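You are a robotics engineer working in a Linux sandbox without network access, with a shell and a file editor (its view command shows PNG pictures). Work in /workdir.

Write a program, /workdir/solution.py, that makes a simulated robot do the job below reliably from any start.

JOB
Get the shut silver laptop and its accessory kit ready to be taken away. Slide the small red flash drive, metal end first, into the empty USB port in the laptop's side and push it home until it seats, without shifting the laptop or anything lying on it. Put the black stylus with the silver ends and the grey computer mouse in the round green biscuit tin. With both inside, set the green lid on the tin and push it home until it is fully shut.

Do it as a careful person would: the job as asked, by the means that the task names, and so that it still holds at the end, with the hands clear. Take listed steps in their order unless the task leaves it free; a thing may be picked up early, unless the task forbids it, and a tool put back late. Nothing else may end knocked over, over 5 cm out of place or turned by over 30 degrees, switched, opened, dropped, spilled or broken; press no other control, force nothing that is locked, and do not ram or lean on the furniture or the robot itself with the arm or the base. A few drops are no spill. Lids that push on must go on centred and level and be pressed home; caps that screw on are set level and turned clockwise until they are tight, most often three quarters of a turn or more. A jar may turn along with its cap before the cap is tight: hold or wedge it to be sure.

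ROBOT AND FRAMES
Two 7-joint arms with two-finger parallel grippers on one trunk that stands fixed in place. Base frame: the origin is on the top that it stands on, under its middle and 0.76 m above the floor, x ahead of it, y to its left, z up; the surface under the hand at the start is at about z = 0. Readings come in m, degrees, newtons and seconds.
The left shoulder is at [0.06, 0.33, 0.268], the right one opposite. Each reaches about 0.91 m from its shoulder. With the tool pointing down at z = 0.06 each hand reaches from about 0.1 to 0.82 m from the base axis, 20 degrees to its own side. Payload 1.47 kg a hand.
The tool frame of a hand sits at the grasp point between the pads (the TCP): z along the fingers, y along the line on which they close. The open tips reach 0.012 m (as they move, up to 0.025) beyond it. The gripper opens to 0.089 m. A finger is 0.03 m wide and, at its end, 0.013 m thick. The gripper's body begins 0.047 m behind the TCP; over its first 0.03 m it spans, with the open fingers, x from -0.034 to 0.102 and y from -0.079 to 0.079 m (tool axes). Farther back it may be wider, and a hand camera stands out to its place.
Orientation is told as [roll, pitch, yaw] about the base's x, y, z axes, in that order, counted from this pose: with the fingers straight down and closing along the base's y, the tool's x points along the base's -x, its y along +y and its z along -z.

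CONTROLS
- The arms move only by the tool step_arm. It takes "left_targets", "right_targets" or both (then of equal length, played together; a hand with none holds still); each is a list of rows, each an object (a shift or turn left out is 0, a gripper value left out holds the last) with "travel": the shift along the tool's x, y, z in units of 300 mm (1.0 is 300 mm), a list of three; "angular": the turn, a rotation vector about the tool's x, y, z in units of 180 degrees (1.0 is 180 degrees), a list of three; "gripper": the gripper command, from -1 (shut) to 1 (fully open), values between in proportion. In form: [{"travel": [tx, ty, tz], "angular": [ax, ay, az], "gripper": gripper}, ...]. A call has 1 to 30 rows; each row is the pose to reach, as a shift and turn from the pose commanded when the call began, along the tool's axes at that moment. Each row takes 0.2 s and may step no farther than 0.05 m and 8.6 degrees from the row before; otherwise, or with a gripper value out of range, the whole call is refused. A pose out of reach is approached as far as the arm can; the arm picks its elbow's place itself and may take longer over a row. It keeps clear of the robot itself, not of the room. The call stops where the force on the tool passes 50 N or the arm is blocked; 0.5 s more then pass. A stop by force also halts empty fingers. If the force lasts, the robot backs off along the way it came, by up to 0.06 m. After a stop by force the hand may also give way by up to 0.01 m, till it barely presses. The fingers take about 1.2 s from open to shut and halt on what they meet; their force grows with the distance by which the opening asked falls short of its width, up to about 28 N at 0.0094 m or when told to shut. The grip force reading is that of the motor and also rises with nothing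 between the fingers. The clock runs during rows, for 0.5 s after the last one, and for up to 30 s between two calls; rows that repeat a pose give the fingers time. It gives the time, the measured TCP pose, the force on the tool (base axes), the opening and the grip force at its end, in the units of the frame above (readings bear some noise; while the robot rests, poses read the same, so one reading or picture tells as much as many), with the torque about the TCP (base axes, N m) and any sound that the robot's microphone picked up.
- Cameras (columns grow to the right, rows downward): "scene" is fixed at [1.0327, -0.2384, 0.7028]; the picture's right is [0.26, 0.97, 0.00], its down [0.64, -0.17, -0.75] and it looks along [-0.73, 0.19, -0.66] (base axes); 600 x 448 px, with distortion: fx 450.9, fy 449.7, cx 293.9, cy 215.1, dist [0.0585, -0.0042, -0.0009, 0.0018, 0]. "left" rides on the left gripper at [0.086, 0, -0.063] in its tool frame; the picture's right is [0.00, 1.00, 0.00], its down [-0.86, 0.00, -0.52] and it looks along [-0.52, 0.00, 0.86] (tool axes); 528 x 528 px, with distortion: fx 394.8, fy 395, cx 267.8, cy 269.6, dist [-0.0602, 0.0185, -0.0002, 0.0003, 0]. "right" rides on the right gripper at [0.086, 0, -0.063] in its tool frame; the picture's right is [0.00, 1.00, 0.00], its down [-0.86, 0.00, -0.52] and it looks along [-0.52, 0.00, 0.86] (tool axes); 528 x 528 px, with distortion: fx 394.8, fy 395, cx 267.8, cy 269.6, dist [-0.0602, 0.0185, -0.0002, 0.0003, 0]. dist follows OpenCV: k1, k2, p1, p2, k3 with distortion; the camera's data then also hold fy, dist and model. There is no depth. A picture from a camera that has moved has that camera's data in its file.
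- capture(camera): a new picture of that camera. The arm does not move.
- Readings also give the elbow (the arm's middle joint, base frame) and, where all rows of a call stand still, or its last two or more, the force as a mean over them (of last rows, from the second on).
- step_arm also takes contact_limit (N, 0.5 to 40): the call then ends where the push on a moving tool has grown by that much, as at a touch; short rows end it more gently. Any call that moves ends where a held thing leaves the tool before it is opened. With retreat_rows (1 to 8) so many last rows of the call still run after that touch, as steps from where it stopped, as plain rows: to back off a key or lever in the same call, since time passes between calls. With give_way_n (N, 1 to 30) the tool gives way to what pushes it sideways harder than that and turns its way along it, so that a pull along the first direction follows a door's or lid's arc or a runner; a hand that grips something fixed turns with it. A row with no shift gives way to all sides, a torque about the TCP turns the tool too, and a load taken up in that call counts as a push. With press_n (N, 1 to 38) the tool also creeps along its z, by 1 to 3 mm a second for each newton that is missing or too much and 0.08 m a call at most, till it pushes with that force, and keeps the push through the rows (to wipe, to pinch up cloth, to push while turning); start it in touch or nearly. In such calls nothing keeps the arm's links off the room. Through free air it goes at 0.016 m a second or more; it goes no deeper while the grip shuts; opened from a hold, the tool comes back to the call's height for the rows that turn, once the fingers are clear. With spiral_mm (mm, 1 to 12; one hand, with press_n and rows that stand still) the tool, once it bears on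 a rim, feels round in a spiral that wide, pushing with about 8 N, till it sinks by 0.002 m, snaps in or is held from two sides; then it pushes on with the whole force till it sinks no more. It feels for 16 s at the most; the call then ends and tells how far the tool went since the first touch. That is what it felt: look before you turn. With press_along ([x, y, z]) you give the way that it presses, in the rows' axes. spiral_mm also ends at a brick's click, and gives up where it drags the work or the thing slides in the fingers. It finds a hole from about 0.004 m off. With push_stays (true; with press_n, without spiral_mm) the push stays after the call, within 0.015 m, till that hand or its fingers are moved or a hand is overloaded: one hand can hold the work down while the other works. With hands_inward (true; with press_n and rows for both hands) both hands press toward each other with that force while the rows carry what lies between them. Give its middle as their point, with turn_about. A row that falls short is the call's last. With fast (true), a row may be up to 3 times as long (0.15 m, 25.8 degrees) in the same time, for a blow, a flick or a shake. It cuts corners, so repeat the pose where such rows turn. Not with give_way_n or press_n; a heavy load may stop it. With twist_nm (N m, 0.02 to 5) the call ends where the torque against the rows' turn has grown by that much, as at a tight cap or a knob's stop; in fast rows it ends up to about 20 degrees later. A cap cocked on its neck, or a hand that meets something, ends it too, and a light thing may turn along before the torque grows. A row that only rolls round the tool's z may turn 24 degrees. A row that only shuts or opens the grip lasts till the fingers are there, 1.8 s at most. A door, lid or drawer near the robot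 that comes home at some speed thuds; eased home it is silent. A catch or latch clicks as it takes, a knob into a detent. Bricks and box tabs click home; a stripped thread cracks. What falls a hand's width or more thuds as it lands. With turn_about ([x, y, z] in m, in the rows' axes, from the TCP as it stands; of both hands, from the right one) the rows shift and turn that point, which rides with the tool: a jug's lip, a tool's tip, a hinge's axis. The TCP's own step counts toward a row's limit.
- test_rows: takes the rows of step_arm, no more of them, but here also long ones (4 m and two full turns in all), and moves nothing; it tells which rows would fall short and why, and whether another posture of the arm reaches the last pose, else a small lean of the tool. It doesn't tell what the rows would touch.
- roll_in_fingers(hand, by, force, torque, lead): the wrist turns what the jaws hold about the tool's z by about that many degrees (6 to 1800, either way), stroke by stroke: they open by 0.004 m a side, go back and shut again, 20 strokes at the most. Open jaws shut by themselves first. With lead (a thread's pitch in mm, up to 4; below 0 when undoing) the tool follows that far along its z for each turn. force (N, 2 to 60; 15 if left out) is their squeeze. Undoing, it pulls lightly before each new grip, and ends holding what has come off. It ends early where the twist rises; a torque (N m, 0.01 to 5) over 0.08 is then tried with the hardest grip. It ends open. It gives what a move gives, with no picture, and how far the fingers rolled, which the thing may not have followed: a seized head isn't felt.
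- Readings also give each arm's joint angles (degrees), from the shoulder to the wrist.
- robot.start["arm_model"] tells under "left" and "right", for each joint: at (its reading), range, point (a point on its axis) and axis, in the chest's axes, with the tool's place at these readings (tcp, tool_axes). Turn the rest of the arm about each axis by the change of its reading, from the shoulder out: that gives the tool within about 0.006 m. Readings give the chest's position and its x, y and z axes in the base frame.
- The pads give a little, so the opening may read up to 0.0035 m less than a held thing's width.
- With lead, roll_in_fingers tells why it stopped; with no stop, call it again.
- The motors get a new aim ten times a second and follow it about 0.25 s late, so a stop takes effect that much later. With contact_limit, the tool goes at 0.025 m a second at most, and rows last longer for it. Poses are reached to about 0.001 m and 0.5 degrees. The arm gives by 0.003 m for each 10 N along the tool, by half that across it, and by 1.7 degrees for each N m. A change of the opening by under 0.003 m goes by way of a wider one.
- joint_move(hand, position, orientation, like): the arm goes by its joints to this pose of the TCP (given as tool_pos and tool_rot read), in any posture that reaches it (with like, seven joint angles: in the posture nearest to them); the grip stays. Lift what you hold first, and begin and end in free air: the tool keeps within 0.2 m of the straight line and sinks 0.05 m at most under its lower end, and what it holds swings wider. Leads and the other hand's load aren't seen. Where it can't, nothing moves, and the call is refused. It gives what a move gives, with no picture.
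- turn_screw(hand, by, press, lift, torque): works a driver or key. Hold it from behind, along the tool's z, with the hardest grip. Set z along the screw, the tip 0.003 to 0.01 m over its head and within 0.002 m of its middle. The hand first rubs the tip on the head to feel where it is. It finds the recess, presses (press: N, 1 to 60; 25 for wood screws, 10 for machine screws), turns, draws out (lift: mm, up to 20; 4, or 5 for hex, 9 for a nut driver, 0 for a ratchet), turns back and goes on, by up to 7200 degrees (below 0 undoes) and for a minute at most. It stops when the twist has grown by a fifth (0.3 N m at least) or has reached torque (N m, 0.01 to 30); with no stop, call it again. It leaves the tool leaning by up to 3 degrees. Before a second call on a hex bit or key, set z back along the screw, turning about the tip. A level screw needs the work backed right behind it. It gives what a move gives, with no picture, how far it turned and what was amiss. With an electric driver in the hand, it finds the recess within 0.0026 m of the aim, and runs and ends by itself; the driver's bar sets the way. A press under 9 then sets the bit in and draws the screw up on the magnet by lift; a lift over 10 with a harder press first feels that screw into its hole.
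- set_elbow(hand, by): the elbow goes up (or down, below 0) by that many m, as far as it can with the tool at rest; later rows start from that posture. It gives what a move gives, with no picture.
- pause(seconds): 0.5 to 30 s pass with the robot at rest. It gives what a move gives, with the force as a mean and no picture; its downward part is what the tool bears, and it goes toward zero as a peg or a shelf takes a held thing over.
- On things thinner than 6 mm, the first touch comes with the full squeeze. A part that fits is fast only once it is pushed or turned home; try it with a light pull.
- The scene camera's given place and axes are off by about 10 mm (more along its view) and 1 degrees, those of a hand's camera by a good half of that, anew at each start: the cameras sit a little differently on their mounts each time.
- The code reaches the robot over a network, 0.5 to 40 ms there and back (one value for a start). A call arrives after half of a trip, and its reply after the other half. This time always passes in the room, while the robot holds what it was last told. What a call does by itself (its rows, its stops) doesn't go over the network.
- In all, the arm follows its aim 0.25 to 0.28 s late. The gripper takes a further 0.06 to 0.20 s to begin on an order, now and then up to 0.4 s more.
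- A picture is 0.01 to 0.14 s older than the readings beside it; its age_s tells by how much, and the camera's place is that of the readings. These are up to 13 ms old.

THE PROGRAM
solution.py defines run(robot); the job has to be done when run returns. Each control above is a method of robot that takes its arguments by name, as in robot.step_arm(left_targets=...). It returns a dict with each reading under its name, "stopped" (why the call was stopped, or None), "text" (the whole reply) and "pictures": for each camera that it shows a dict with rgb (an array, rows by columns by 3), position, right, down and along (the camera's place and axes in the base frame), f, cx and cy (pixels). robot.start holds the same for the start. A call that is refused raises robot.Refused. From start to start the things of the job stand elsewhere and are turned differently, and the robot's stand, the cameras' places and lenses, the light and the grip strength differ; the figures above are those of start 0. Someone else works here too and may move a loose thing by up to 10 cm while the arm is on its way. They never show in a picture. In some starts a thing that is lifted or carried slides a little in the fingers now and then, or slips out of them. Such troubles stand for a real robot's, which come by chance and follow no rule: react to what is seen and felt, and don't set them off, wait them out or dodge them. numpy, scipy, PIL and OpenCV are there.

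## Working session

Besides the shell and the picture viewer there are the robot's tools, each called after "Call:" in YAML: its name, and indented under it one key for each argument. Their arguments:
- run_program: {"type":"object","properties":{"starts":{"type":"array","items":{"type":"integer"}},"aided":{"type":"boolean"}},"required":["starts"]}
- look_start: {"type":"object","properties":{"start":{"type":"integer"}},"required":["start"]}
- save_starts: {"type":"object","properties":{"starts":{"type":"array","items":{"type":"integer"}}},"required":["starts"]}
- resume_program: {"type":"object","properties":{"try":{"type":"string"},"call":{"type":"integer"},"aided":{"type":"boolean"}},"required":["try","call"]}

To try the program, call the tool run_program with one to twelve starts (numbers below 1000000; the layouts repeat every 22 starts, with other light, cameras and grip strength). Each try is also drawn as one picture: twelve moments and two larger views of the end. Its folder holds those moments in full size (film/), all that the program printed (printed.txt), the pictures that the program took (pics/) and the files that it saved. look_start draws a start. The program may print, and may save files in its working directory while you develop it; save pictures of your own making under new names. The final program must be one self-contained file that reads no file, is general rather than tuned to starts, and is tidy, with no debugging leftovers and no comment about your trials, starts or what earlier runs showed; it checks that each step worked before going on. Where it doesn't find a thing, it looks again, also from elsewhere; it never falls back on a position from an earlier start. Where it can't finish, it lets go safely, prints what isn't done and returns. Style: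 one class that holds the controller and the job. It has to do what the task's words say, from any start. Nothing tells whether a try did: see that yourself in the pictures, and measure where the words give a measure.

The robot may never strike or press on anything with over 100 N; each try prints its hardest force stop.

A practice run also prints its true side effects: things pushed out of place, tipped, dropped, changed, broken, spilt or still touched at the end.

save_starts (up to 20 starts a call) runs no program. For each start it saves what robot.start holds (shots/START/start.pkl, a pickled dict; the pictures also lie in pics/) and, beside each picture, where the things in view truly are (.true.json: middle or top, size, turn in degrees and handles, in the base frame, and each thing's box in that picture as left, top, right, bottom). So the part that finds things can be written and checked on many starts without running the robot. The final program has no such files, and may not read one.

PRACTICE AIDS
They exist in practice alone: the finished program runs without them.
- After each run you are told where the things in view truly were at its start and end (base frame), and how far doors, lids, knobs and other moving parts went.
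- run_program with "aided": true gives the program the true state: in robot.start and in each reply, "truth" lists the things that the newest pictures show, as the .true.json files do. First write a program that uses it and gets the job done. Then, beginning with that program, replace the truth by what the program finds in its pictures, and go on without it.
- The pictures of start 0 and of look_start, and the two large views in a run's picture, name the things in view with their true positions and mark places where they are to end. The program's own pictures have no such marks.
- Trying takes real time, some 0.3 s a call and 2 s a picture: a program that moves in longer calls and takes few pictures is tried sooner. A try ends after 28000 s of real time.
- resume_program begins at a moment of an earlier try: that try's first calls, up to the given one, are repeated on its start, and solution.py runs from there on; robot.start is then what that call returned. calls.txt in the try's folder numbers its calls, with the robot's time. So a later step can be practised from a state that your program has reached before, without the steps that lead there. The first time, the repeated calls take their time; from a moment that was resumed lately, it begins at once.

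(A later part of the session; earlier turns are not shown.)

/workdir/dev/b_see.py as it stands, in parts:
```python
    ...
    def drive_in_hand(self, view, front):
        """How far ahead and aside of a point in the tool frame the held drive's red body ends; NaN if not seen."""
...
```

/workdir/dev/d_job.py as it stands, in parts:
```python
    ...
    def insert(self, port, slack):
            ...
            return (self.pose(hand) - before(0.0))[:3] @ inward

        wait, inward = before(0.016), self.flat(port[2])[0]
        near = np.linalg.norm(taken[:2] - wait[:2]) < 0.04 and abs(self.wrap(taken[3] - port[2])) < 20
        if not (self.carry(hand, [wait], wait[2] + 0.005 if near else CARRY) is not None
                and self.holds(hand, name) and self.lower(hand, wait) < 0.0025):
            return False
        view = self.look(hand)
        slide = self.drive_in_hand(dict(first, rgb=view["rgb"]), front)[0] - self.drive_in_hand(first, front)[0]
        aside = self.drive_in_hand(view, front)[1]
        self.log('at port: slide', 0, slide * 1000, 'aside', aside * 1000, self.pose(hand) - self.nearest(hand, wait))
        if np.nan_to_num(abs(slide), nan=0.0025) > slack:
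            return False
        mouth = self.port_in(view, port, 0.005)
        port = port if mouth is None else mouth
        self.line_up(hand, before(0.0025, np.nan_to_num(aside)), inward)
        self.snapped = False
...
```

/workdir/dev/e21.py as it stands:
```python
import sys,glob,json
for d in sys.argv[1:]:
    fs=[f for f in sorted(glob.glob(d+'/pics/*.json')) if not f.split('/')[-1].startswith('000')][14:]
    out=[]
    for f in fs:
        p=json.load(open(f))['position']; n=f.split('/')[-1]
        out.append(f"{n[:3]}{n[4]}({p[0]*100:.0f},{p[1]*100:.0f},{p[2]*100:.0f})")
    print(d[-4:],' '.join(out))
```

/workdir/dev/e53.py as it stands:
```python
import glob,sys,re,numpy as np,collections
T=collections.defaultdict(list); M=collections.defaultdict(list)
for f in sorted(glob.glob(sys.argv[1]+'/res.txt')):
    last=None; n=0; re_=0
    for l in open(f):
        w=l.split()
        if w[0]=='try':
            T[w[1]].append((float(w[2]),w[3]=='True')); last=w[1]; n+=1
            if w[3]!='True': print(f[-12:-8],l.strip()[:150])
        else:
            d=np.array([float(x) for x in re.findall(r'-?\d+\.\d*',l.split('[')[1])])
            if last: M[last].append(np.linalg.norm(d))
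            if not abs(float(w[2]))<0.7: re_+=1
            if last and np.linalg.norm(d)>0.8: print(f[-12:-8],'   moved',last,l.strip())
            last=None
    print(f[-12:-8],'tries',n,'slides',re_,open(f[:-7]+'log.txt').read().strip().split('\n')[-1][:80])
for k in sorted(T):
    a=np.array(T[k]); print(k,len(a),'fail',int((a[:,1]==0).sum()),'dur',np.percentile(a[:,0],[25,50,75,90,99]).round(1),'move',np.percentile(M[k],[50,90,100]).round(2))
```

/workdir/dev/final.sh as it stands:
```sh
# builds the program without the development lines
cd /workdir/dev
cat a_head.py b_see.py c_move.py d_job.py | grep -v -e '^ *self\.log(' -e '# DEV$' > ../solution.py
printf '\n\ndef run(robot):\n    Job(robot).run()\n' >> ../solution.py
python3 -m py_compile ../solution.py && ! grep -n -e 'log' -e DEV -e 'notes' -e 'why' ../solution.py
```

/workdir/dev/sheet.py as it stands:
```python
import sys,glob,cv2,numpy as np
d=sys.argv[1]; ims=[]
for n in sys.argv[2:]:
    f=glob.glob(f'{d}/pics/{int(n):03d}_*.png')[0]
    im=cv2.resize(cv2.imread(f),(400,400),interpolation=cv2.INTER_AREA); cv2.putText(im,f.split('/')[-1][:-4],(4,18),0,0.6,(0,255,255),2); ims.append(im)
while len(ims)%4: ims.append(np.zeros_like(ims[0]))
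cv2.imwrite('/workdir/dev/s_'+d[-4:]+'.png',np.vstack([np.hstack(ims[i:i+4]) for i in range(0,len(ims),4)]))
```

Call:
run_program:
  starts: [1155,1415,1094,1418]
  aided: true

```text
start 1155: the program ran to its end; ended at 1044 s after 895 calls; force stops 0; side effects: none; picture: runs/085_start1155/film.png
truly, at the start (base frame, m): stylus middle [0.472, -0.045, 0.005], turned -41.0 degrees; computer mouse middle [0.102, -0.176, 0.019], turned -108.0 degrees; biscuit tin middle [0.257, 0.177, 0.043], turned 174.0 degrees; kitchen scale tare button middle [0.503, 0.335, 0.06], slid to -0.0 (shut 0.0, open 0.002); kitchen scale middle [0.589, 0.39, 0.053], turned -90.0 degrees; lid middle [0.28, 0.51, 0.017], turned -90.0 degrees; notebook middle [0.59, 0.39, 0.037], turned 0.0 degrees; pencil middle [0.669, -0.144, 0.089], turned -9.0 degrees; laptop lid middle [0.548, 0.35, 0.014], turned to -0.0 degrees (shut 0.0, open 105.0); notebook middle [0.59, 0.39, 0.025], turned 0.0 degrees; laptop middle [0.55, 0.35, 0.007], turned -85.0 degrees; stylus stand middle [0.575, -0.11, 0.025], turned -90.0 degrees; pen middle [0.683, -0.172, 0.075], turned 49.0 degrees; flash drive middle [0.486, 0.08, 0.004], turned -90.0 degrees; mug middle [0.48, -0.21, 0.053], turned 115.0 degrees; marker pen middle [0.697, -0.133, 0.072], turned 37.0 degrees
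truly, at the end (base frame, m): stylus middle [0.472, -0.045, 0.005], turned -41.0 degrees; computer mouse middle [0.102, -0.176, 0.019], turned -108.0 degrees; biscuit tin middle [0.257, 0.177, 0.043], turned 174.0 degrees; flash drive middle [0.654, 0.155, 0.004], turned 5.0 degrees; memory card middle [0.625, 0.199, 0.009], turned 5.0 degrees; kitchen scale tare button middle [0.498, 0.335, 0.06], slid to -0.0 (shut 0.0, open 0.002); pencil middle [0.669, -0.144, 0.089], turned -9.0 degrees; pen middle [0.719, -0.128, 0.075], turned -132.0 degrees; marker pen middle [0.697, -0.133, 0.072], turned 37.0 degrees; kitchen scale middle [0.584, 0.39, 0.053], turned -90.0 degrees; laptop lid middle [0.548, 0.35, 0.014], turned to -0.0 degrees (shut 0.0, open 105.0); notebook middle [0.585, 0.39, 0.037], turned 0.0 degrees; laptop middle [0.55, 0.35, 0.007], turned -85.0 degrees; notebook middle [0.587, 0.39, 0.024], turned 0.0 degrees; stylus stand middle [0.575, -0.11, 0.025], turned -90.0 degrees; pen pot middle [0.7, -0.149, 0.049], turned -70.0 degrees
truly, parts that move: kitchen scale tare button slides from 0 (shut) to 2 (open) mm: -0 at the start, -0 to -0 on the way, -0 at the end; laptop lid turns from 0 (shut) to 105 (open) degrees: -0 at the start, -0 to -0 on the way, -0 at the end; kitchen timer dial turns from 0 (shut) to 355 (open) degrees: 0 at the start, 0 to 0 on the way, 0 at the end

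start 1415: the program ran to its end; ended at 708 s after 565 calls; force stops 0; side effects: none; picture: runs/085_start1415/film.png
truly, at the start (base frame, m): stylus middle [0.523, -0.151, 0.005], turned -39.0 degrees; tin top [0.24, 0.078, 0.004], turned 101.0 degrees; computer mouse middle [0.032, -0.205, 0.019], turned 70.0 degrees; biscuit tin middle [0.24, 0.078, 0.043], turned 101.0 degrees; kitchen scale tare button middle [0.453, 0.185, 0.06], slid to -0.0 (shut 0.0, open 0.002); kitchen scale middle [0.539, 0.24, 0.053], turned -90.0 degrees; notebook middle [0.54, 0.24, 0.037], turned 0.0 degrees; laptop lid middle [0.498, 0.2, 0.014], turned to -0.0 degrees (shut 0.0, open 105.0); notebook middle [0.54, 0.24, 0.025], turned 0.0 degrees; laptop middle [0.5, 0.2, 0.007], turned -85.0 degrees; flash drive middle [0.436, -0.07, 0.004], turned -90.0 degrees; memory card middle [0.575, 0.048, 0.009], turned 5.0 degrees; lid middle [0.23, 0.36, 0.017], turned -90.0 degrees; memory card middle [0.292, -0.265, 0.001], turned -20.0 degrees; pencil middle [0.619, -0.294, 0.089], turned -9.0 degrees; stylus stand middle [0.525, -0.26, 0.025], turned -90.0 degrees
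truly, at the end (base frame, m): stylus middle [0.523, -0.151, 0.005], turned -39.0 degrees; tin top [0.24, 0.078, 0.004], turned 101.0 degrees; computer mouse middle [0.032, -0.205, 0.019], turned 70.0 degrees; biscuit tin middle [0.24, 0.078, 0.043], turned 101.0 degrees; flash drive middle [0.606, 0.005, 0.004], turned 5.0 degrees; memory card middle [0.575, 0.049, 0.009], turned 5.0 degrees; kitchen scale tare button middle [0.45, 0.185, 0.06], slid to -0.0 (shut 0.0, open 0.002); pencil middle [0.619, -0.294, 0.089], turned -9.0 degrees; pen middle [0.669, -0.278, 0.075], turned -132.0 degrees; kitchen scale middle [0.536, 0.24, 0.053], turned -90.0 degrees; marker pen middle [0.647, -0.283, 0.072], turned 37.0 degrees; pencil middle [0.682, -0.305, 0.089], turned 170.0 degrees; laptop lid middle [0.498, 0.2, 0.014], turned to -0.0 degrees (shut 0.0, open 105.0); notebook middle [0.537, 0.24, 0.037], turned 0.0 degrees; laptop middle [0.5, 0.2, 0.007], turned -85.0 degrees; notebook middle [0.538, 0.24, 0.024], turned 0.0 degrees
truly, parts that move: kitchen scale tare button slides from 0 (shut) to 2 (open) mm: -0 at the start, -0 to -0 on the way, -0 at the end; laptop lid turns from 0 (shut) to 105 (open) degrees: -0 at the start, -0 to -0 on the way, -0 at the end; kitchen timer dial turns from 0 (shut) to 355 (open) degrees: 0 at the start, 0 to 0 on the way, 0 at the end

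start 1094: the program ran to its end; ended at 888 s after 698 calls; force stops 0; side effects: none; picture: runs/085_start1094/film.png
truly, at the start (base frame, m): stylus middle [0.205, -0.243, 0.005], turned -177.0 degrees; tin top [0.253, 0.037, 0.004], turned -31.0 degrees; computer mouse middle [0.299, -0.156, 0.019], turned 105.0 degrees; biscuit tin middle [0.253, 0.037, 0.043], turned -31.0 degrees; kitchen scale tare button middle [0.503, 0.135, 0.06], slid to -0.0 (shut 0.0, open 0.002); kitchen scale middle [0.589, 0.19, 0.053], turned -90.0 degrees; notebook middle [0.59, 0.19, 0.037], turned 0.0 degrees; laptop lid middle [0.548, 0.15, 0.014], turned to -0.0 degrees (shut 0.0, open 105.0); notebook middle [0.59, 0.19, 0.025], turned 0.0 degrees; laptop middle [0.55, 0.15, 0.007], turned -85.0 degrees; lid middle [0.28, 0.31, 0.017], turned -90.0 degrees; flash drive middle [0.486, -0.12, 0.004], turned -90.0 degrees; memory card middle [0.625, -0.002, 0.009], turned 5.0 degrees; memory card middle [0.342, -0.315, 0.001], turned -20.0 degrees; mug middle [0.48, -0.41, 0.053], turned 115.0 degrees; stylus stand middle [0.575, -0.31, 0.025], turned -90.0 degrees
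truly, at the end (base frame, m): stylus middle [0.205, -0.243, 0.005], turned -177.0 degrees; tin top [0.253, 0.037, 0.004], turned -31.0 degrees; computer mouse middle [0.299, -0.156, 0.019], turned 105.0 degrees; biscuit tin middle [0.253, 0.037, 0.043], turned -31.0 degrees; flash drive middle [0.653, -0.048, 0.004], turned 5.0 degrees; memory card middle [0.622, -0.003, 0.009], turned 4.0 degrees; pencil middle [0.669, -0.344, 0.089], turned -9.0 degrees; pen middle [0.719, -0.328, 0.075], turned -132.0 degrees; kitchen scale tare button middle [0.497, 0.134, 0.06], slid to -0.0 (shut 0.0, open 0.002); marker pen middle [0.697, -0.333, 0.072], turned 37.0 degrees; kitchen scale middle [0.583, 0.188, 0.053], turned -91.0 degrees; laptop lid middle [0.547, 0.149, 0.014], turned to -0.0 degrees (shut 0.0, open 105.0); notebook middle [0.584, 0.188, 0.037], turned -1.0 degrees; laptop middle [0.548, 0.149, 0.007], turned -86.0 degrees; notebook middle [0.586, 0.189, 0.024], turned -1.0 degrees; stylus stand middle [0.575, -0.31, 0.025], turned -90.0 degrees
truly, parts that move: kitchen scale tare button slides from 0 (shut) to 2 (open) mm: -0 at the start, -0 to -0 on the way, -0 at the end; laptop lid turns from 0 (shut) to 105 (open) degrees: -0 at the start, -0 to -0 on the way, -0 at the end; kitchen timer dial turns from 0 (shut) to 355 (open) degrees: 0 at the start, 0 to 0 on the way, 0 at the end

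start 1418: the program ran to its end; ended at 717 s after 566 calls; force stops 0; side effects: none; picture: runs/085_start1418/film.png
truly, at the start (base frame, m): stylus middle [0.399, -0.213, 0.005], turned -11.0 degrees; tin top [0.18, -0.001, 0.004], turned -87.0 degrees; computer mouse middle [0.072, -0.189, 0.019], turned 112.0 degrees; biscuit tin middle [0.18, -0.001, 0.043], turned -87.0 degrees; kitchen scale tare button middle [0.503, 0.135, 0.06], slid to -0.0 (shut 0.0, open 0.002); memory card middle [0.342, -0.315, 0.001], turned -20.0 degrees; kitchen scale middle [0.589, 0.19, 0.053], turned -90.0 degrees; mug middle [0.48, -0.41, 0.053], turned 115.0 degrees; laptop lid middle [0.548, 0.15, 0.014], turned to -0.0 degrees (shut 0.0, open 105.0); lid middle [0.28, 0.31, 0.017], turned -90.0 degrees; notebook middle [0.59, 0.19, 0.037], turned 0.0 degrees; flash drive middle [0.486, -0.12, 0.004], turned -90.0 degrees; laptop middle [0.55, 0.15, 0.007], turned -85.0 degrees; notebook middle [0.59, 0.19, 0.025], turned 0.0 degrees; stylus stand middle [0.575, -0.31, 0.025], turned -90.0 degrees; pencil middle [0.669, -0.344, 0.089], turned -9.0 degrees
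truly, at the end (base frame, m): stylus middle [0.399, -0.213, 0.005], turned -11.0 degrees; tin top [0.18, -0.001, 0.004], turned -87.0 degrees; computer mouse middle [0.072, -0.189, 0.019], turned 112.0 degrees; biscuit tin middle [0.18, -0.001, 0.043], turned -87.0 degrees; flash drive middle [0.653, -0.05, 0.004], turned 5.0 degrees; memory card middle [0.622, -0.003, 0.009], turned 4.0 degrees; pencil middle [0.669, -0.344, 0.089], turned -9.0 degrees; kitchen scale tare button middle [0.497, 0.134, 0.06], slid to -0.0 (shut 0.0, open 0.002); marker pen middle [0.697, -0.333, 0.072], turned 37.0 degrees; kitchen scale middle [0.584, 0.188, 0.053], turned -91.0 degrees; folded glasses middle [0.228, 0.87, 0.021], turned -86.0 degrees; laptop lid middle [0.547, 0.149, 0.014], turned to -0.0 degrees (shut 0.0, open 105.0); notebook middle [0.585, 0.188, 0.037], turned -1.0 degrees; laptop middle [0.548, 0.149, 0.007], turned -86.0 degrees; pen middle [0.683, -0.372, 0.075], turned 49.0 degrees; stylus stand middle [0.575, -0.31, 0.025], turned -90.0 degrees
truly, parts that move: kitchen scale tare button slides from 0 (shut) to 2 (open) mm: -0 at the start, -0 to -0 on the way, -0 at the end; laptop lid turns from 0 (shut) to 105 (open) degrees: -0 at the start, -0 to -0 on the way, -0 at the end; kitchen timer dial turns from 0 (shut) to 355 (open) degrees: 0 at the start, 0 to 0 on the way, 0 at the end
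```

```bash
cd /workdir; python3 dev/e53.py 'runs/085*'; head -12 runs/085_start1415/res.txt | cut -c1-330;  head -12 runs/085_start1418/res.txt | cut -c1-330
```

```text
1094    moved wipe look right 0.03 [-0.86  0.79]
1094 try wipe 36 False -0.8 41.0 [(-0.8, 0.0, -1.3, -2.0), (-1.1, -0.1, -1.4, -3.0), (-1.2, -0.1, -1.4, -3.0), (-0.7, 0.0, -1.3, -3.0), (0.0, 0.0, -1.2, -1
1094 try wipe 36 False -0.7 41.0 [(0.7, -0.9, -1.0, -2.0), (0.6, -0.9, -1.0, -3.0), (0.6, -1.0, -0.9, -3.0), (0.8, -0.9, -1.0, -2.0), (0.9, -0.7, -0.9, -3.
1094    moved wipe look right 0.00 [-0.83 -1.18]
1094    moved wipe look right 0.01 [-1.19 -0.02]
1094 tries 24 slides 2 [888] DONE
1155 try poke 20 False -0.8 43.2 [(1.3, 1.1, -0.9, -1.0), (0.4, 0.3, -1.1, 0.0), (0.2, -0.8, -1.1, -1.0), (-0.0, 1.4, -0.9, -1.0), (-0.7, -1.2, -0.9, 0.0),
1155 try poke 20 False -0.9 42.9 [(0.6, 0.3, -1.2, -1.0), (-0.5, 1.1, -1.2, 0.0), (0.6, -0.7, -1.1, -1.0), (0.4, 0.4, -1.0, -1.0), (0.1, -0.8, -1.0, -1.0),
1155 try poke 20 False -0.9 44.1 [(0.6, 0.4, -0.8, -1.0), (-1.4, -0.6, -0.9, -1.0), (0.6, -0.1, -1.0, -1.0), (1.0, 0.5, -0.9, 0.0), (-1.5, -0.6, -0.8, -1.0
1155 try poke 20 False -0.6 43.4 [(0.8, -0.6, -1.3, 0.0), (0.0, 0.5, -1.2, -1.0), (0.1, -0.8, -1.5, -1.0), (-0.0, 1.2, -1.3, -1.0), (-0.7, -0.1, 1.6, 1.0),
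1155    moved poke look left -0.04 [ 0.78 -0.65]
1155 try poke 20 False -0.8 44.9 [(0.6, -0.1, -0.8, -1.0), (-0.5, 0.6, 0.8, 0.0), (-0.3, -0.9, -1.1, 0.0), (0.0, 0.3, -1.1, -1.0), (-0.9, -0.9, -1.1, -2.0)
1155 try poke 20 False -1.0 44.9 [(-0.3, 0.3, 1.6, 0.0), (-0.4, 0.2, 0.6, 0.0), (-0.1, -0.3, -1.1, 0.0), (-0.3, 1.0, -1.0, 0.0), (-0.7, -0.1, 2.1, -1.0), (
1155 try poke 20 False -0.6 42.7 [(0.3, 0.2, -0.9, -1.0), (-0.5, 1.0, -1.0, -1.0), (1.1, -0.4, -1.0, 0.0), (0.8, 0.5, -0.8, -1.0), (-0.6, -0.2, -0.2, 0.0),
1155    moved poke look left -0.01 [-0.56  0.69]
1155 try poke 20 False 0.1 46.7 [(0.2, -0.5, -0.3, -1.0), (-0.3, 1.1, 0.1, -2.0), (-0.2, -0.4, -0.4, -1.0), (0.2, 0.2, -0.1, -1.0), (-0.3, 0.1, -0.3, -1.0)
1155 try poke 20 False -1.4 42.1 [(0.9, 0.9, -1.3, -1.0), (-0.6, 0.6, -1.4, 0.0), (-0.0, -1.7, -1.5, -1.0), (0.5, -0.1, 1.0, 0.0), (-1.3, -0.1, -1.4, -1.0)
1155 try poke 20 False -1.5 44.1 [(0.4, 1.6, -1.5, -1.0), (0.2, -0.4, 2.2, 0.0), (0.0, -0.4, -1.2, 1.0), (-0.1, -0.4, -1.3, -1.0), (0.1, -0.1, -1.6, -2.0),
1155 try poke 20 False -1.9 44.1 [(0.3, -1.0, -2.0, -1.0), (-0.6, 1.2, -2.0, -1.0), (-0.5, -0.3, 1.6, 1.0), (1.3, 0.5, -2.0, 0.0), (-1.0, 0.2, 1.2, 0.0), (
1155 tries 24 slides 3 [1044] DONE
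1415 try poke 20 False -1.3 42.5 [(0.9, -0.5, -1.1, -1.0), (-0.6, 0.3, -1.2, -1.0), (0.7, -1.0, -1.4, 0.0), (0.3, 1.5, -1.1, -1.0), (-0.6, 0.0, -1.2, 0.0),
1415 try poke 20 False -1.7 41.4 [(0.7, 0.5, -1.3, -2.0), (-0.2, 0.5, -1.2, -1.0), (-0.1, -0.5, -1.8, 0.0), (-0.0, 0.9, -1.1, 0.0), (-0.2, -0.1, -0.3, 0.0)
1415 try poke 20 False 1.3 42.8 [(1.2, 0.7, -1.2, -1.0), (-0.9, -0.5, -1.1, -1.0), (0.2, -0.5, -1.0, -1.0), (1.1, 0.4, -1.0, -1.0), (-1.2, 0.2, -1.3, 0.0),
1415 try poke 20 False -1.1 42.3 [(-0.0, 0.4, -1.0, -2.0), (-0.2, 0.9, -1.0, -1.0), (-0.2, -0.9, -1.2, -1.0), (0.7, 0.9, -1.0, -1.0), (-0.9, -0.2, -1.1, -1
1415 tries 24 slides 3 [708] DONE
1418 try wipe 36 False -1.0 41.0 [(-1.0, 0.4, -1.0, -3.0), (-1.0, 0.4, -1.0, -3.0), (-0.6, 0.3, -1.0, -2.0), (-0.6, 0.3, -1.0, -2.0), (0.1, 1.0, -1.1, -2.0
1418    moved wipe look right -0.40 [-1.16 -0.55]
1418    moved wipe look right -0.09 [-1.43 -0.73]
1418 try wipe 36 False -1.2 41.0 [(-0.0, -0.2, -1.6, -4.0), (-0.4, -0.2, -1.6, -4.0), (-0.5, -0.7, -1.4, -3.0), (-0.1, -0.7, -1.4, -3.0), (1.0, -0.3, -1.4,
1418    moved wipe look right -0.16 [-0.13 -0.82]
1418 try wipe 36 False -1.1 41.0 [(-0.7, 0.1, -1.2, -3.0), (-1.2, -0.2, -1.1, -3.0), (-1.1, -0.3, -1.1, -3.0), (-0.8, -0.4, -1.1, -3.0), (0.1, 0.2, -1.0, -
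1418 tries 25 slides 3 [717] DONE
poke 48 fail 15 dur [ 2.   5.5 20.  20.  20. ] move [0.34 0.59 1.02]
wipe 49 fail 5 dur [ 1.   8.  19.  27.2 36. ] move [0.43 1.27 1.61]
look left 0.07 [1.06 0.53]
try poke 8 True 11.0 19.2 [(-0.4, 0.4, -1.0, -1.0), (0.6, 0.4, -1.0, -1.0), (-0.4, -1.1, -1.1, -1.0), (0.3, 0.5, -1.2, -1.0), (-0.3, -0.3, 1.6, 0.0), (0.2, 0.5, -0.9, -1.0), (-0.0, 0.5, -0.9, -1.0), (-0.1, -0.6, 3.8, -1.0)]
try poke 6 True 11.3 15.8 [(0.5, 0.1, -1.0, 0.0), (0.1, 0.4, -0.8, -2.0), (0.1, -0.4, -0.6, 0.0), (-0.3, -0.1, 0.4, 0.0), (-0.4, -0.7, 2.1, 1.0), (-0.1, -0.5, 4.8, 0.0)]
look left -1.98 [0.15 0.48]
look left 0.03 [-0.09 -0.38]
try poke 1 True 11.1 4.3 [(0.1, -0.5, 3.6, 1.0)]
try poke 1 True 11.0 4.3 [(-0.4, -0.4, 4.8, 0.0)]
look left 0.11 [0.07 0.14]
try poke 20 False -1.3 42.5 [(0.9, -0.5, -1.1, -1.0), (-0.6, 0.3, -1.2, -1.0), (0.7, -1.0, -1.4, 0.0), (0.3, 1.5, -1.1, -1.0), (-0.6, 0.0, -1.2, 0.0), (0.3, -0.9, -1.1, 0.0), (-0.4, 0.9, -1.3, 0.0), (-0.2, -1.2, -1.1, -1.0), (0.8, 0.8, -1.2, 0.0), (-0.7, 0.3, -1.3, -1.0), (-0.3, -0.3, -1.1, -1.0), (1.2, 0.7, -1.3, 0.0), (-1.5, 0
look left -2.04 [ 0.05 -0.02]
look left -0.00 [-0.02  0.15]
try poke 10 True 10.5 22.8 [(0.5, 0.1, -1.3, 0.0), (-0.4, -0.1, -1.5, 0.0), (-0.4, -0.3, -1.4, -1.0), (-0.1, 1.0, -1.5, -1.0), (-0.2, -0.4, -0.1, 0.0), (0.5, -0.3, -1.2, -2.0), (-0.1, 2.1, -1.4, -1.0), (-1.4, -1.5, -1.2, -2.0), (0.4, 0.1, -1.1, 1.0), (-0.4, -0.2, 2.7, 0.0)]
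look right -1.78 [-0.37 -0.18]
look right 0.01 [ 0.01 -0.33]
try wipe 1 True 11.0 3.9 [(0.4, 0.0, 5.4, 0.0)]
try wipe 12 True 10.8 16.2 [(0.1, 0.0, -1.5, -2.0), (-0.1, 0.0, -1.4, -3.0), (-0.1, -0.1, -1.4, -3.0), (-0.1, -0.1, -1.4, -3.0), (0.7, 0.3, -1.1, -3.0), (0.6, 0.6, -1.1, -3.0), (0.5, 0.7, -1.1, -3.0), (-0.3, 0.5, -1.2, -3.0), (-0.3, 0.5, -1.2, -3.0), (-0.3, 0.4, -1.2, -2.0), (0.0, -0.7, -0.3, -1.0), (-0.3, -1.0, 3.3, -1.0)]
look right 0.31 [-0.52  0.04]
try wipe 36 False -1.0 41.0 [(-1.0, 0.4, -1.0, -3.0), (-1.0, 0.4, -1.0, -3.0), (-0.6, 0.3, -1.0, -2.0), (-0.6, 0.3, -1.0, -2.0), (0.1, 1.0, -1.1, -2.0), (0.1, 1.0, -1.1, -2.0), (0.2, 1.3, -1.1, -2.0), (-0.7, 1.1, -1.2, -2.0), (-1.3, 0.5, -1.3, -2.0), (-1.2, 0.5, -1.4, -1.0), (-1.4, 0.4, -1.3, -2.0), (-1.2, 0.4, -1.3, -3.0), (-0.
look right 0.29 [-0.02 -0.  ]
try wipe 5 True 10.9 8.4 [(-0.2, -0.5, -1.3, -3.0), (-0.2, -0.6, -1.3, -3.0), (-0.2, -0.6, -1.3, -2.0), (0.5, -0.4, 0.9, 0.0), (0.6, -0.1, 4.0, 0.0)]
try wipe 2 True 11.1 4.9 [(-0.4, 0.1, 1.7, 0.0), (-0.1, 0.0, 6.3, 1.0)]
look right -0.07 [-0.06 -0.05]
try wipe 8 True 11.4 11.7 [(-0.2, -0.7, -0.8, -3.0), (-0.2, -0.8, -0.8, -3.0), (-0.2, -0.8, -0.8, -3.0), (-0.2, -0.8, -0.8, -2.0), (0.4, 0.0, -0.9, -3.0), (0.4, 0.0, -0.9, -3.0), (0.3, 0.7, 1.0, 0.0), (-0.3, 0.2, 4.2, -1.0)]
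try wipe 19 True 11.0 24.1 [(0.5, -0.7, -0.9, -3.0), (0.4, -0.7, -0.9, -3.0), (0.4, -0.7, -0.9, -3.0), (0.4, -0.8, -0.9, -3.0), (0.4, -0.8, -0.9, -2.0), (0.6, -0.5, -0.8, -3.0), (0.5, -0.4, -0.9, -3.0), (0.4, -0.4, -0.9, -3.0), (-0.2, -0.6, -0.7, -3.0), (-0.3, -0.8, -0.7, -2.0), (-0.4, -0.8, -0.7, -2.0), (-0.1, -0.8, -0.7, -3.0)
```

```bash
cd /workdir; python3 - <<'E'
s=open('dev/d_job.py').read()
s=s.replace('''        slide = self.drive_in_hand(dict(first''','''        # Read with the first view's geometry, the new picture differs only by a slide in the fingers.
        slide = self.drive_in_hand(dict(first''')
open('dev/d_job.py','w').write(s)
s=open('dev/b_see.py').read()
s=s.replace('trials','guesses')
open('dev/b_see.py','w').write(s)
E
grep -n 'guesses' dev/b_see.py | head -20; python3 dev/e21.py runs/082_start1411 runs/082_start1412 runs/082_start1417
```

```text
175:        guesses = self.search(name, views, near)
177:            scores = [score for score, at in guesses if np.linalg.norm(at[:2] - near[:2]) < 0.02]
178:            guesses.append((max([0.62] + scores), near))
181:        for score, guess in guesses:
225:        def tilted(guesses):
226:            return Rotation.from_rotvec(np.insert(guesses[3:], 2, 0, axis=0).T).as_matrix()
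228:        def misfit(guesses):
229:            points = guesses[:3].T[:, None] + np.einsum("sij,nj->sni", tilted(guesses), rings)
1411 059r(58,-6,14) 066l(49,-2,39) 074l(38,-2,21) 079l(38,-2,9) 082l(38,-2,9) 090l(67,-5,9) 101l(55,3,39) 108l(61,4,23) 113l(61,3,11) 120l(30,-6,24) 131l(23,-2,39) 136l(15,-20,39) 143l(15,-20,39) 159r(11,-22,22) 164r(11,-22,11) 170l(39,32,38) 173l(42,13,40) 176l(66,13,43) 179l(49,24,34) 183l(44,16,33) 186l(66,41,45) 189l(46,52,41) 193r(39,-32,38) 197r(42,-13,40) 200r(66,-13,43) 203r(49,-24,34) 206r(44,-15,33) 209r(66,-41,45) 213r(46,-52,41) 218l(24,-1,39) 224l(15,-20,39) 232r(30,-22,19) 243r(32,-4,23) 253l(23,-2,39) 257l(28,40,39) 264l(35,45,21) 285l(23,-2,39) 288l(66,7,39)
1412 061r(58,-17,14) 068l(48,-12,39) 077r(38,-12,21) 082r(38,-12,9) 085r(38,-12,9) 095r(66,-15,9) 109l(35,1,39) 117l(35,-0,24) 121l(35,-0,13) 132l(21,-1,39) 138r(35,5,39) 147l(35,2,25) 151l(35,2,13) 158l(16,-4,24) 168l(21,-1,39) 173r(45,-28,39) 176r(46,-29,39) 179r(46,-29,39) 187r(51,-29,22) 191r(51,-29,11) 198r(28,3,25) 208l(20,-1,39) 216r(28,31,39) 225l(37,31,21) 246r(26,-41,39) 252l(20,-1,39) 256r(66,-3,39)
1417 061r(53,-17,15) 068l(44,-12,39) 078r(33,-12,21) 083r(33,-12,9) 086r(33,-12,9) 095r(61,-15,9) 107r(58,-19,39) 115r(62,-25,23) 119r(62,-24,11) 126r(28,6,24) 137r(20,6,39) 144l(7,-20,39) 150l(7,-20,39) 160r(8,-8,19) 173l(39,32,38) 176l(42,13,40) 179l(66,13,43) 182l(49,24,34) 186l(44,16,33) 189l(66,41,45) 192l(46,52,41) 198r(39,-32,38) 201r(42,-13,40) 204r(66,-13,43) 207r(49,-24,34) 210r(44,-16,33) 214r(66,-41,45) 217r(46,-52,41) 220r(20,6,39) 227l(7,-20,39) 237l(16,-23,24) 242l(17,-23,12) 248l(27,10,25) 258r(20,6,39) 263r(23,31,39) 273l(33,31,19) 296r(20,6,39) 299r(61,-2,39)
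```

```bash
cd /workdir; python3 dev/sheet.py runs/082_start1411 143 159 164 224 232 243; python3 dev/sheet.py runs/082_start1412 109 121 132 138 151 246; python3 dev/sheet.py runs/082_start1417 150 160 227 237 242; python3 - <<'E'
import cv2,numpy as np
ims=[cv2.imread(f'/workdir/dev/s_{n}.png') for n in (1411,1412,1417)]
t=[]
for im,n in zip(ims,(6,6,5)):
    tiles=[cv2.resize(im[r*400:r*400+400,c*400:c*400+400],(300,300)) for r in range(im.shape[0]//400) for c in range(4)][:6]
    t.append(np.hstack(tiles))
cv2.imwrite('/workdir/dev/m.png',np.vstack(t))
E
```

```text
(no output)
```

View /workdir/dev/m.png

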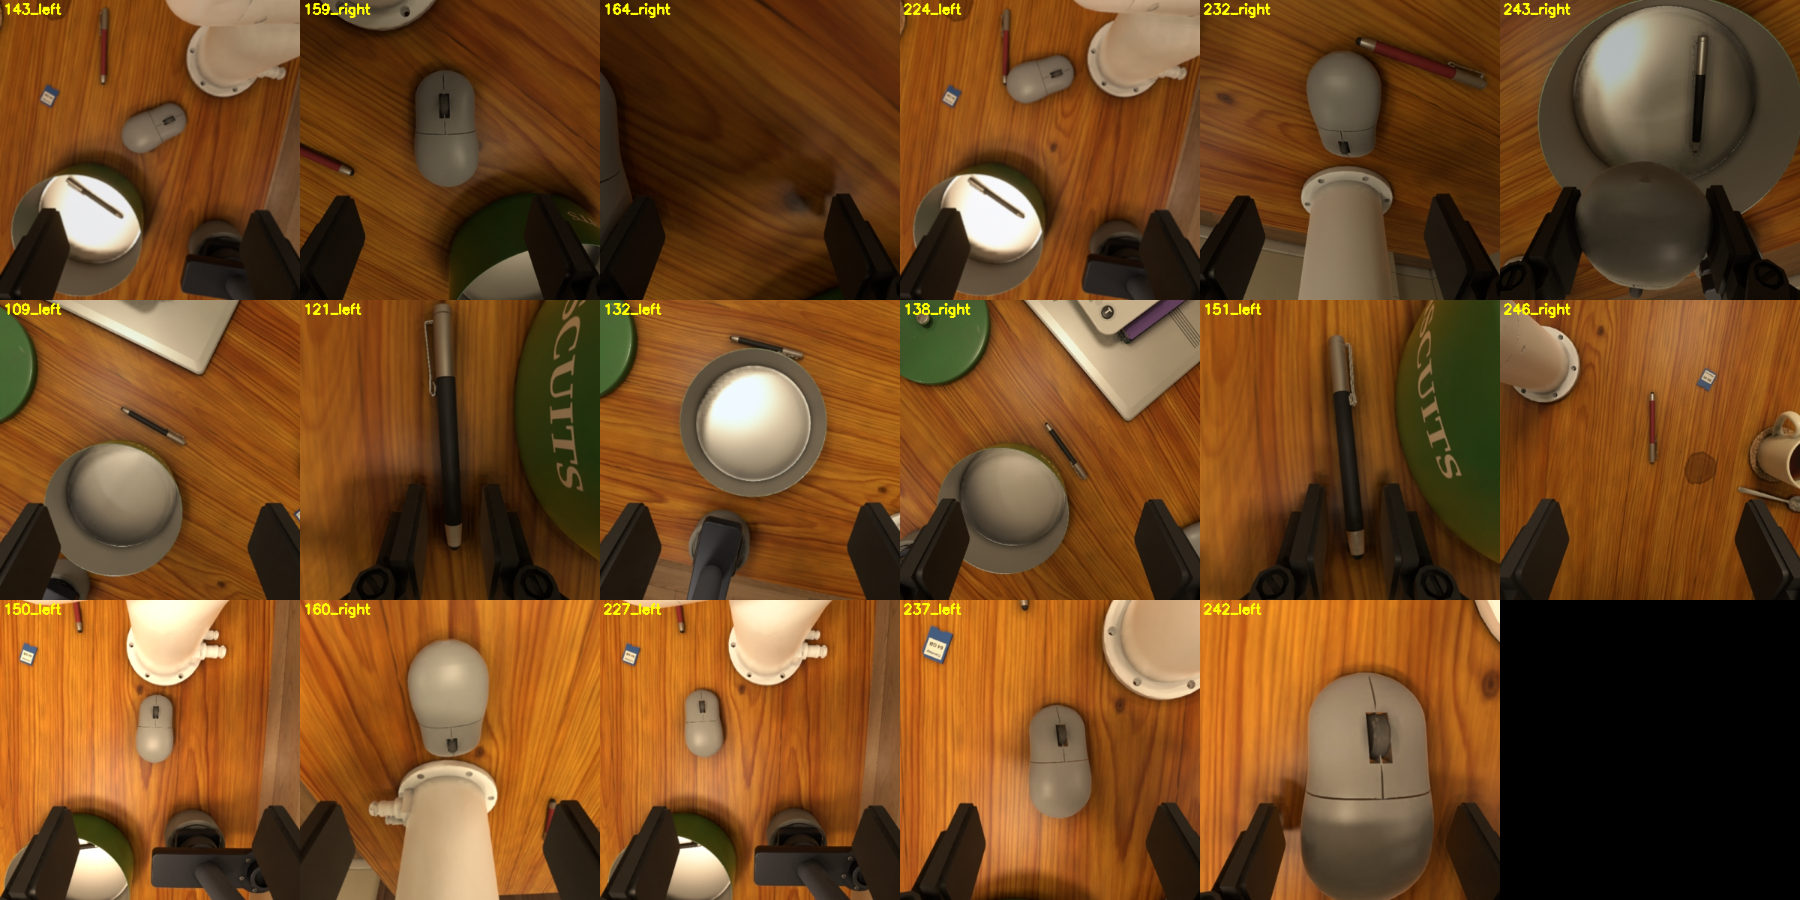

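```bash
cd /workdir/dev; sh final.sh >/dev/null; cp ../solution.py final_086.py; awk 'length>120' ../solution.py | wc -l; diff final_082.py final_086.py
```

```text
0
387,388c387,388
<         def tilted(trials):
<             return Rotation.from_rotvec(np.insert(trials[3:], 2, 0, axis=0).T).as_matrix()
---
>         def tilted(guesses):
>             return Rotation.from_rotvec(np.insert(guesses[3:], 2, 0, axis=0).T).as_matrix()
390,391c390,391
<         def misfit(trials):
<             points = trials[:3].T[:, None] + np.einsum("sij,nj->sni", tilted(trials), rings)
---
>         def misfit(guesses):
>             points = guesses[:3].T[:, None] + np.einsum("sij,nj->sni", tilted(guesses), rings)
932c932
<         first = self.drive_in_hand(self.look(hand), front)[0]
---
>         first = self.look(hand)
947,948c947,950
<         ahead, aside = self.drive_in_hand(view, front)
<         if np.nan_to_num(abs(ahead - first), nan=0.0025) > slack:
---
>         # Read with the first view's geometry, the new picture differs only by a slide in the fingers.
>         slide = self.drive_in_hand(dict(first, rgb=view["rgb"]), front)[0] - self.drive_in_hand(first, front)[0]
>         aside = self.drive_in_hand(view, front)[1]
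>         if np.nan_to_num(abs(slide), nan=0.0025) > slack:
966c968
<             for slack in (0.001, 0.0015, 0.002, 0.003):
---
>             for slack in (0.0007, 0.0007, 0.001, 0.003):
```

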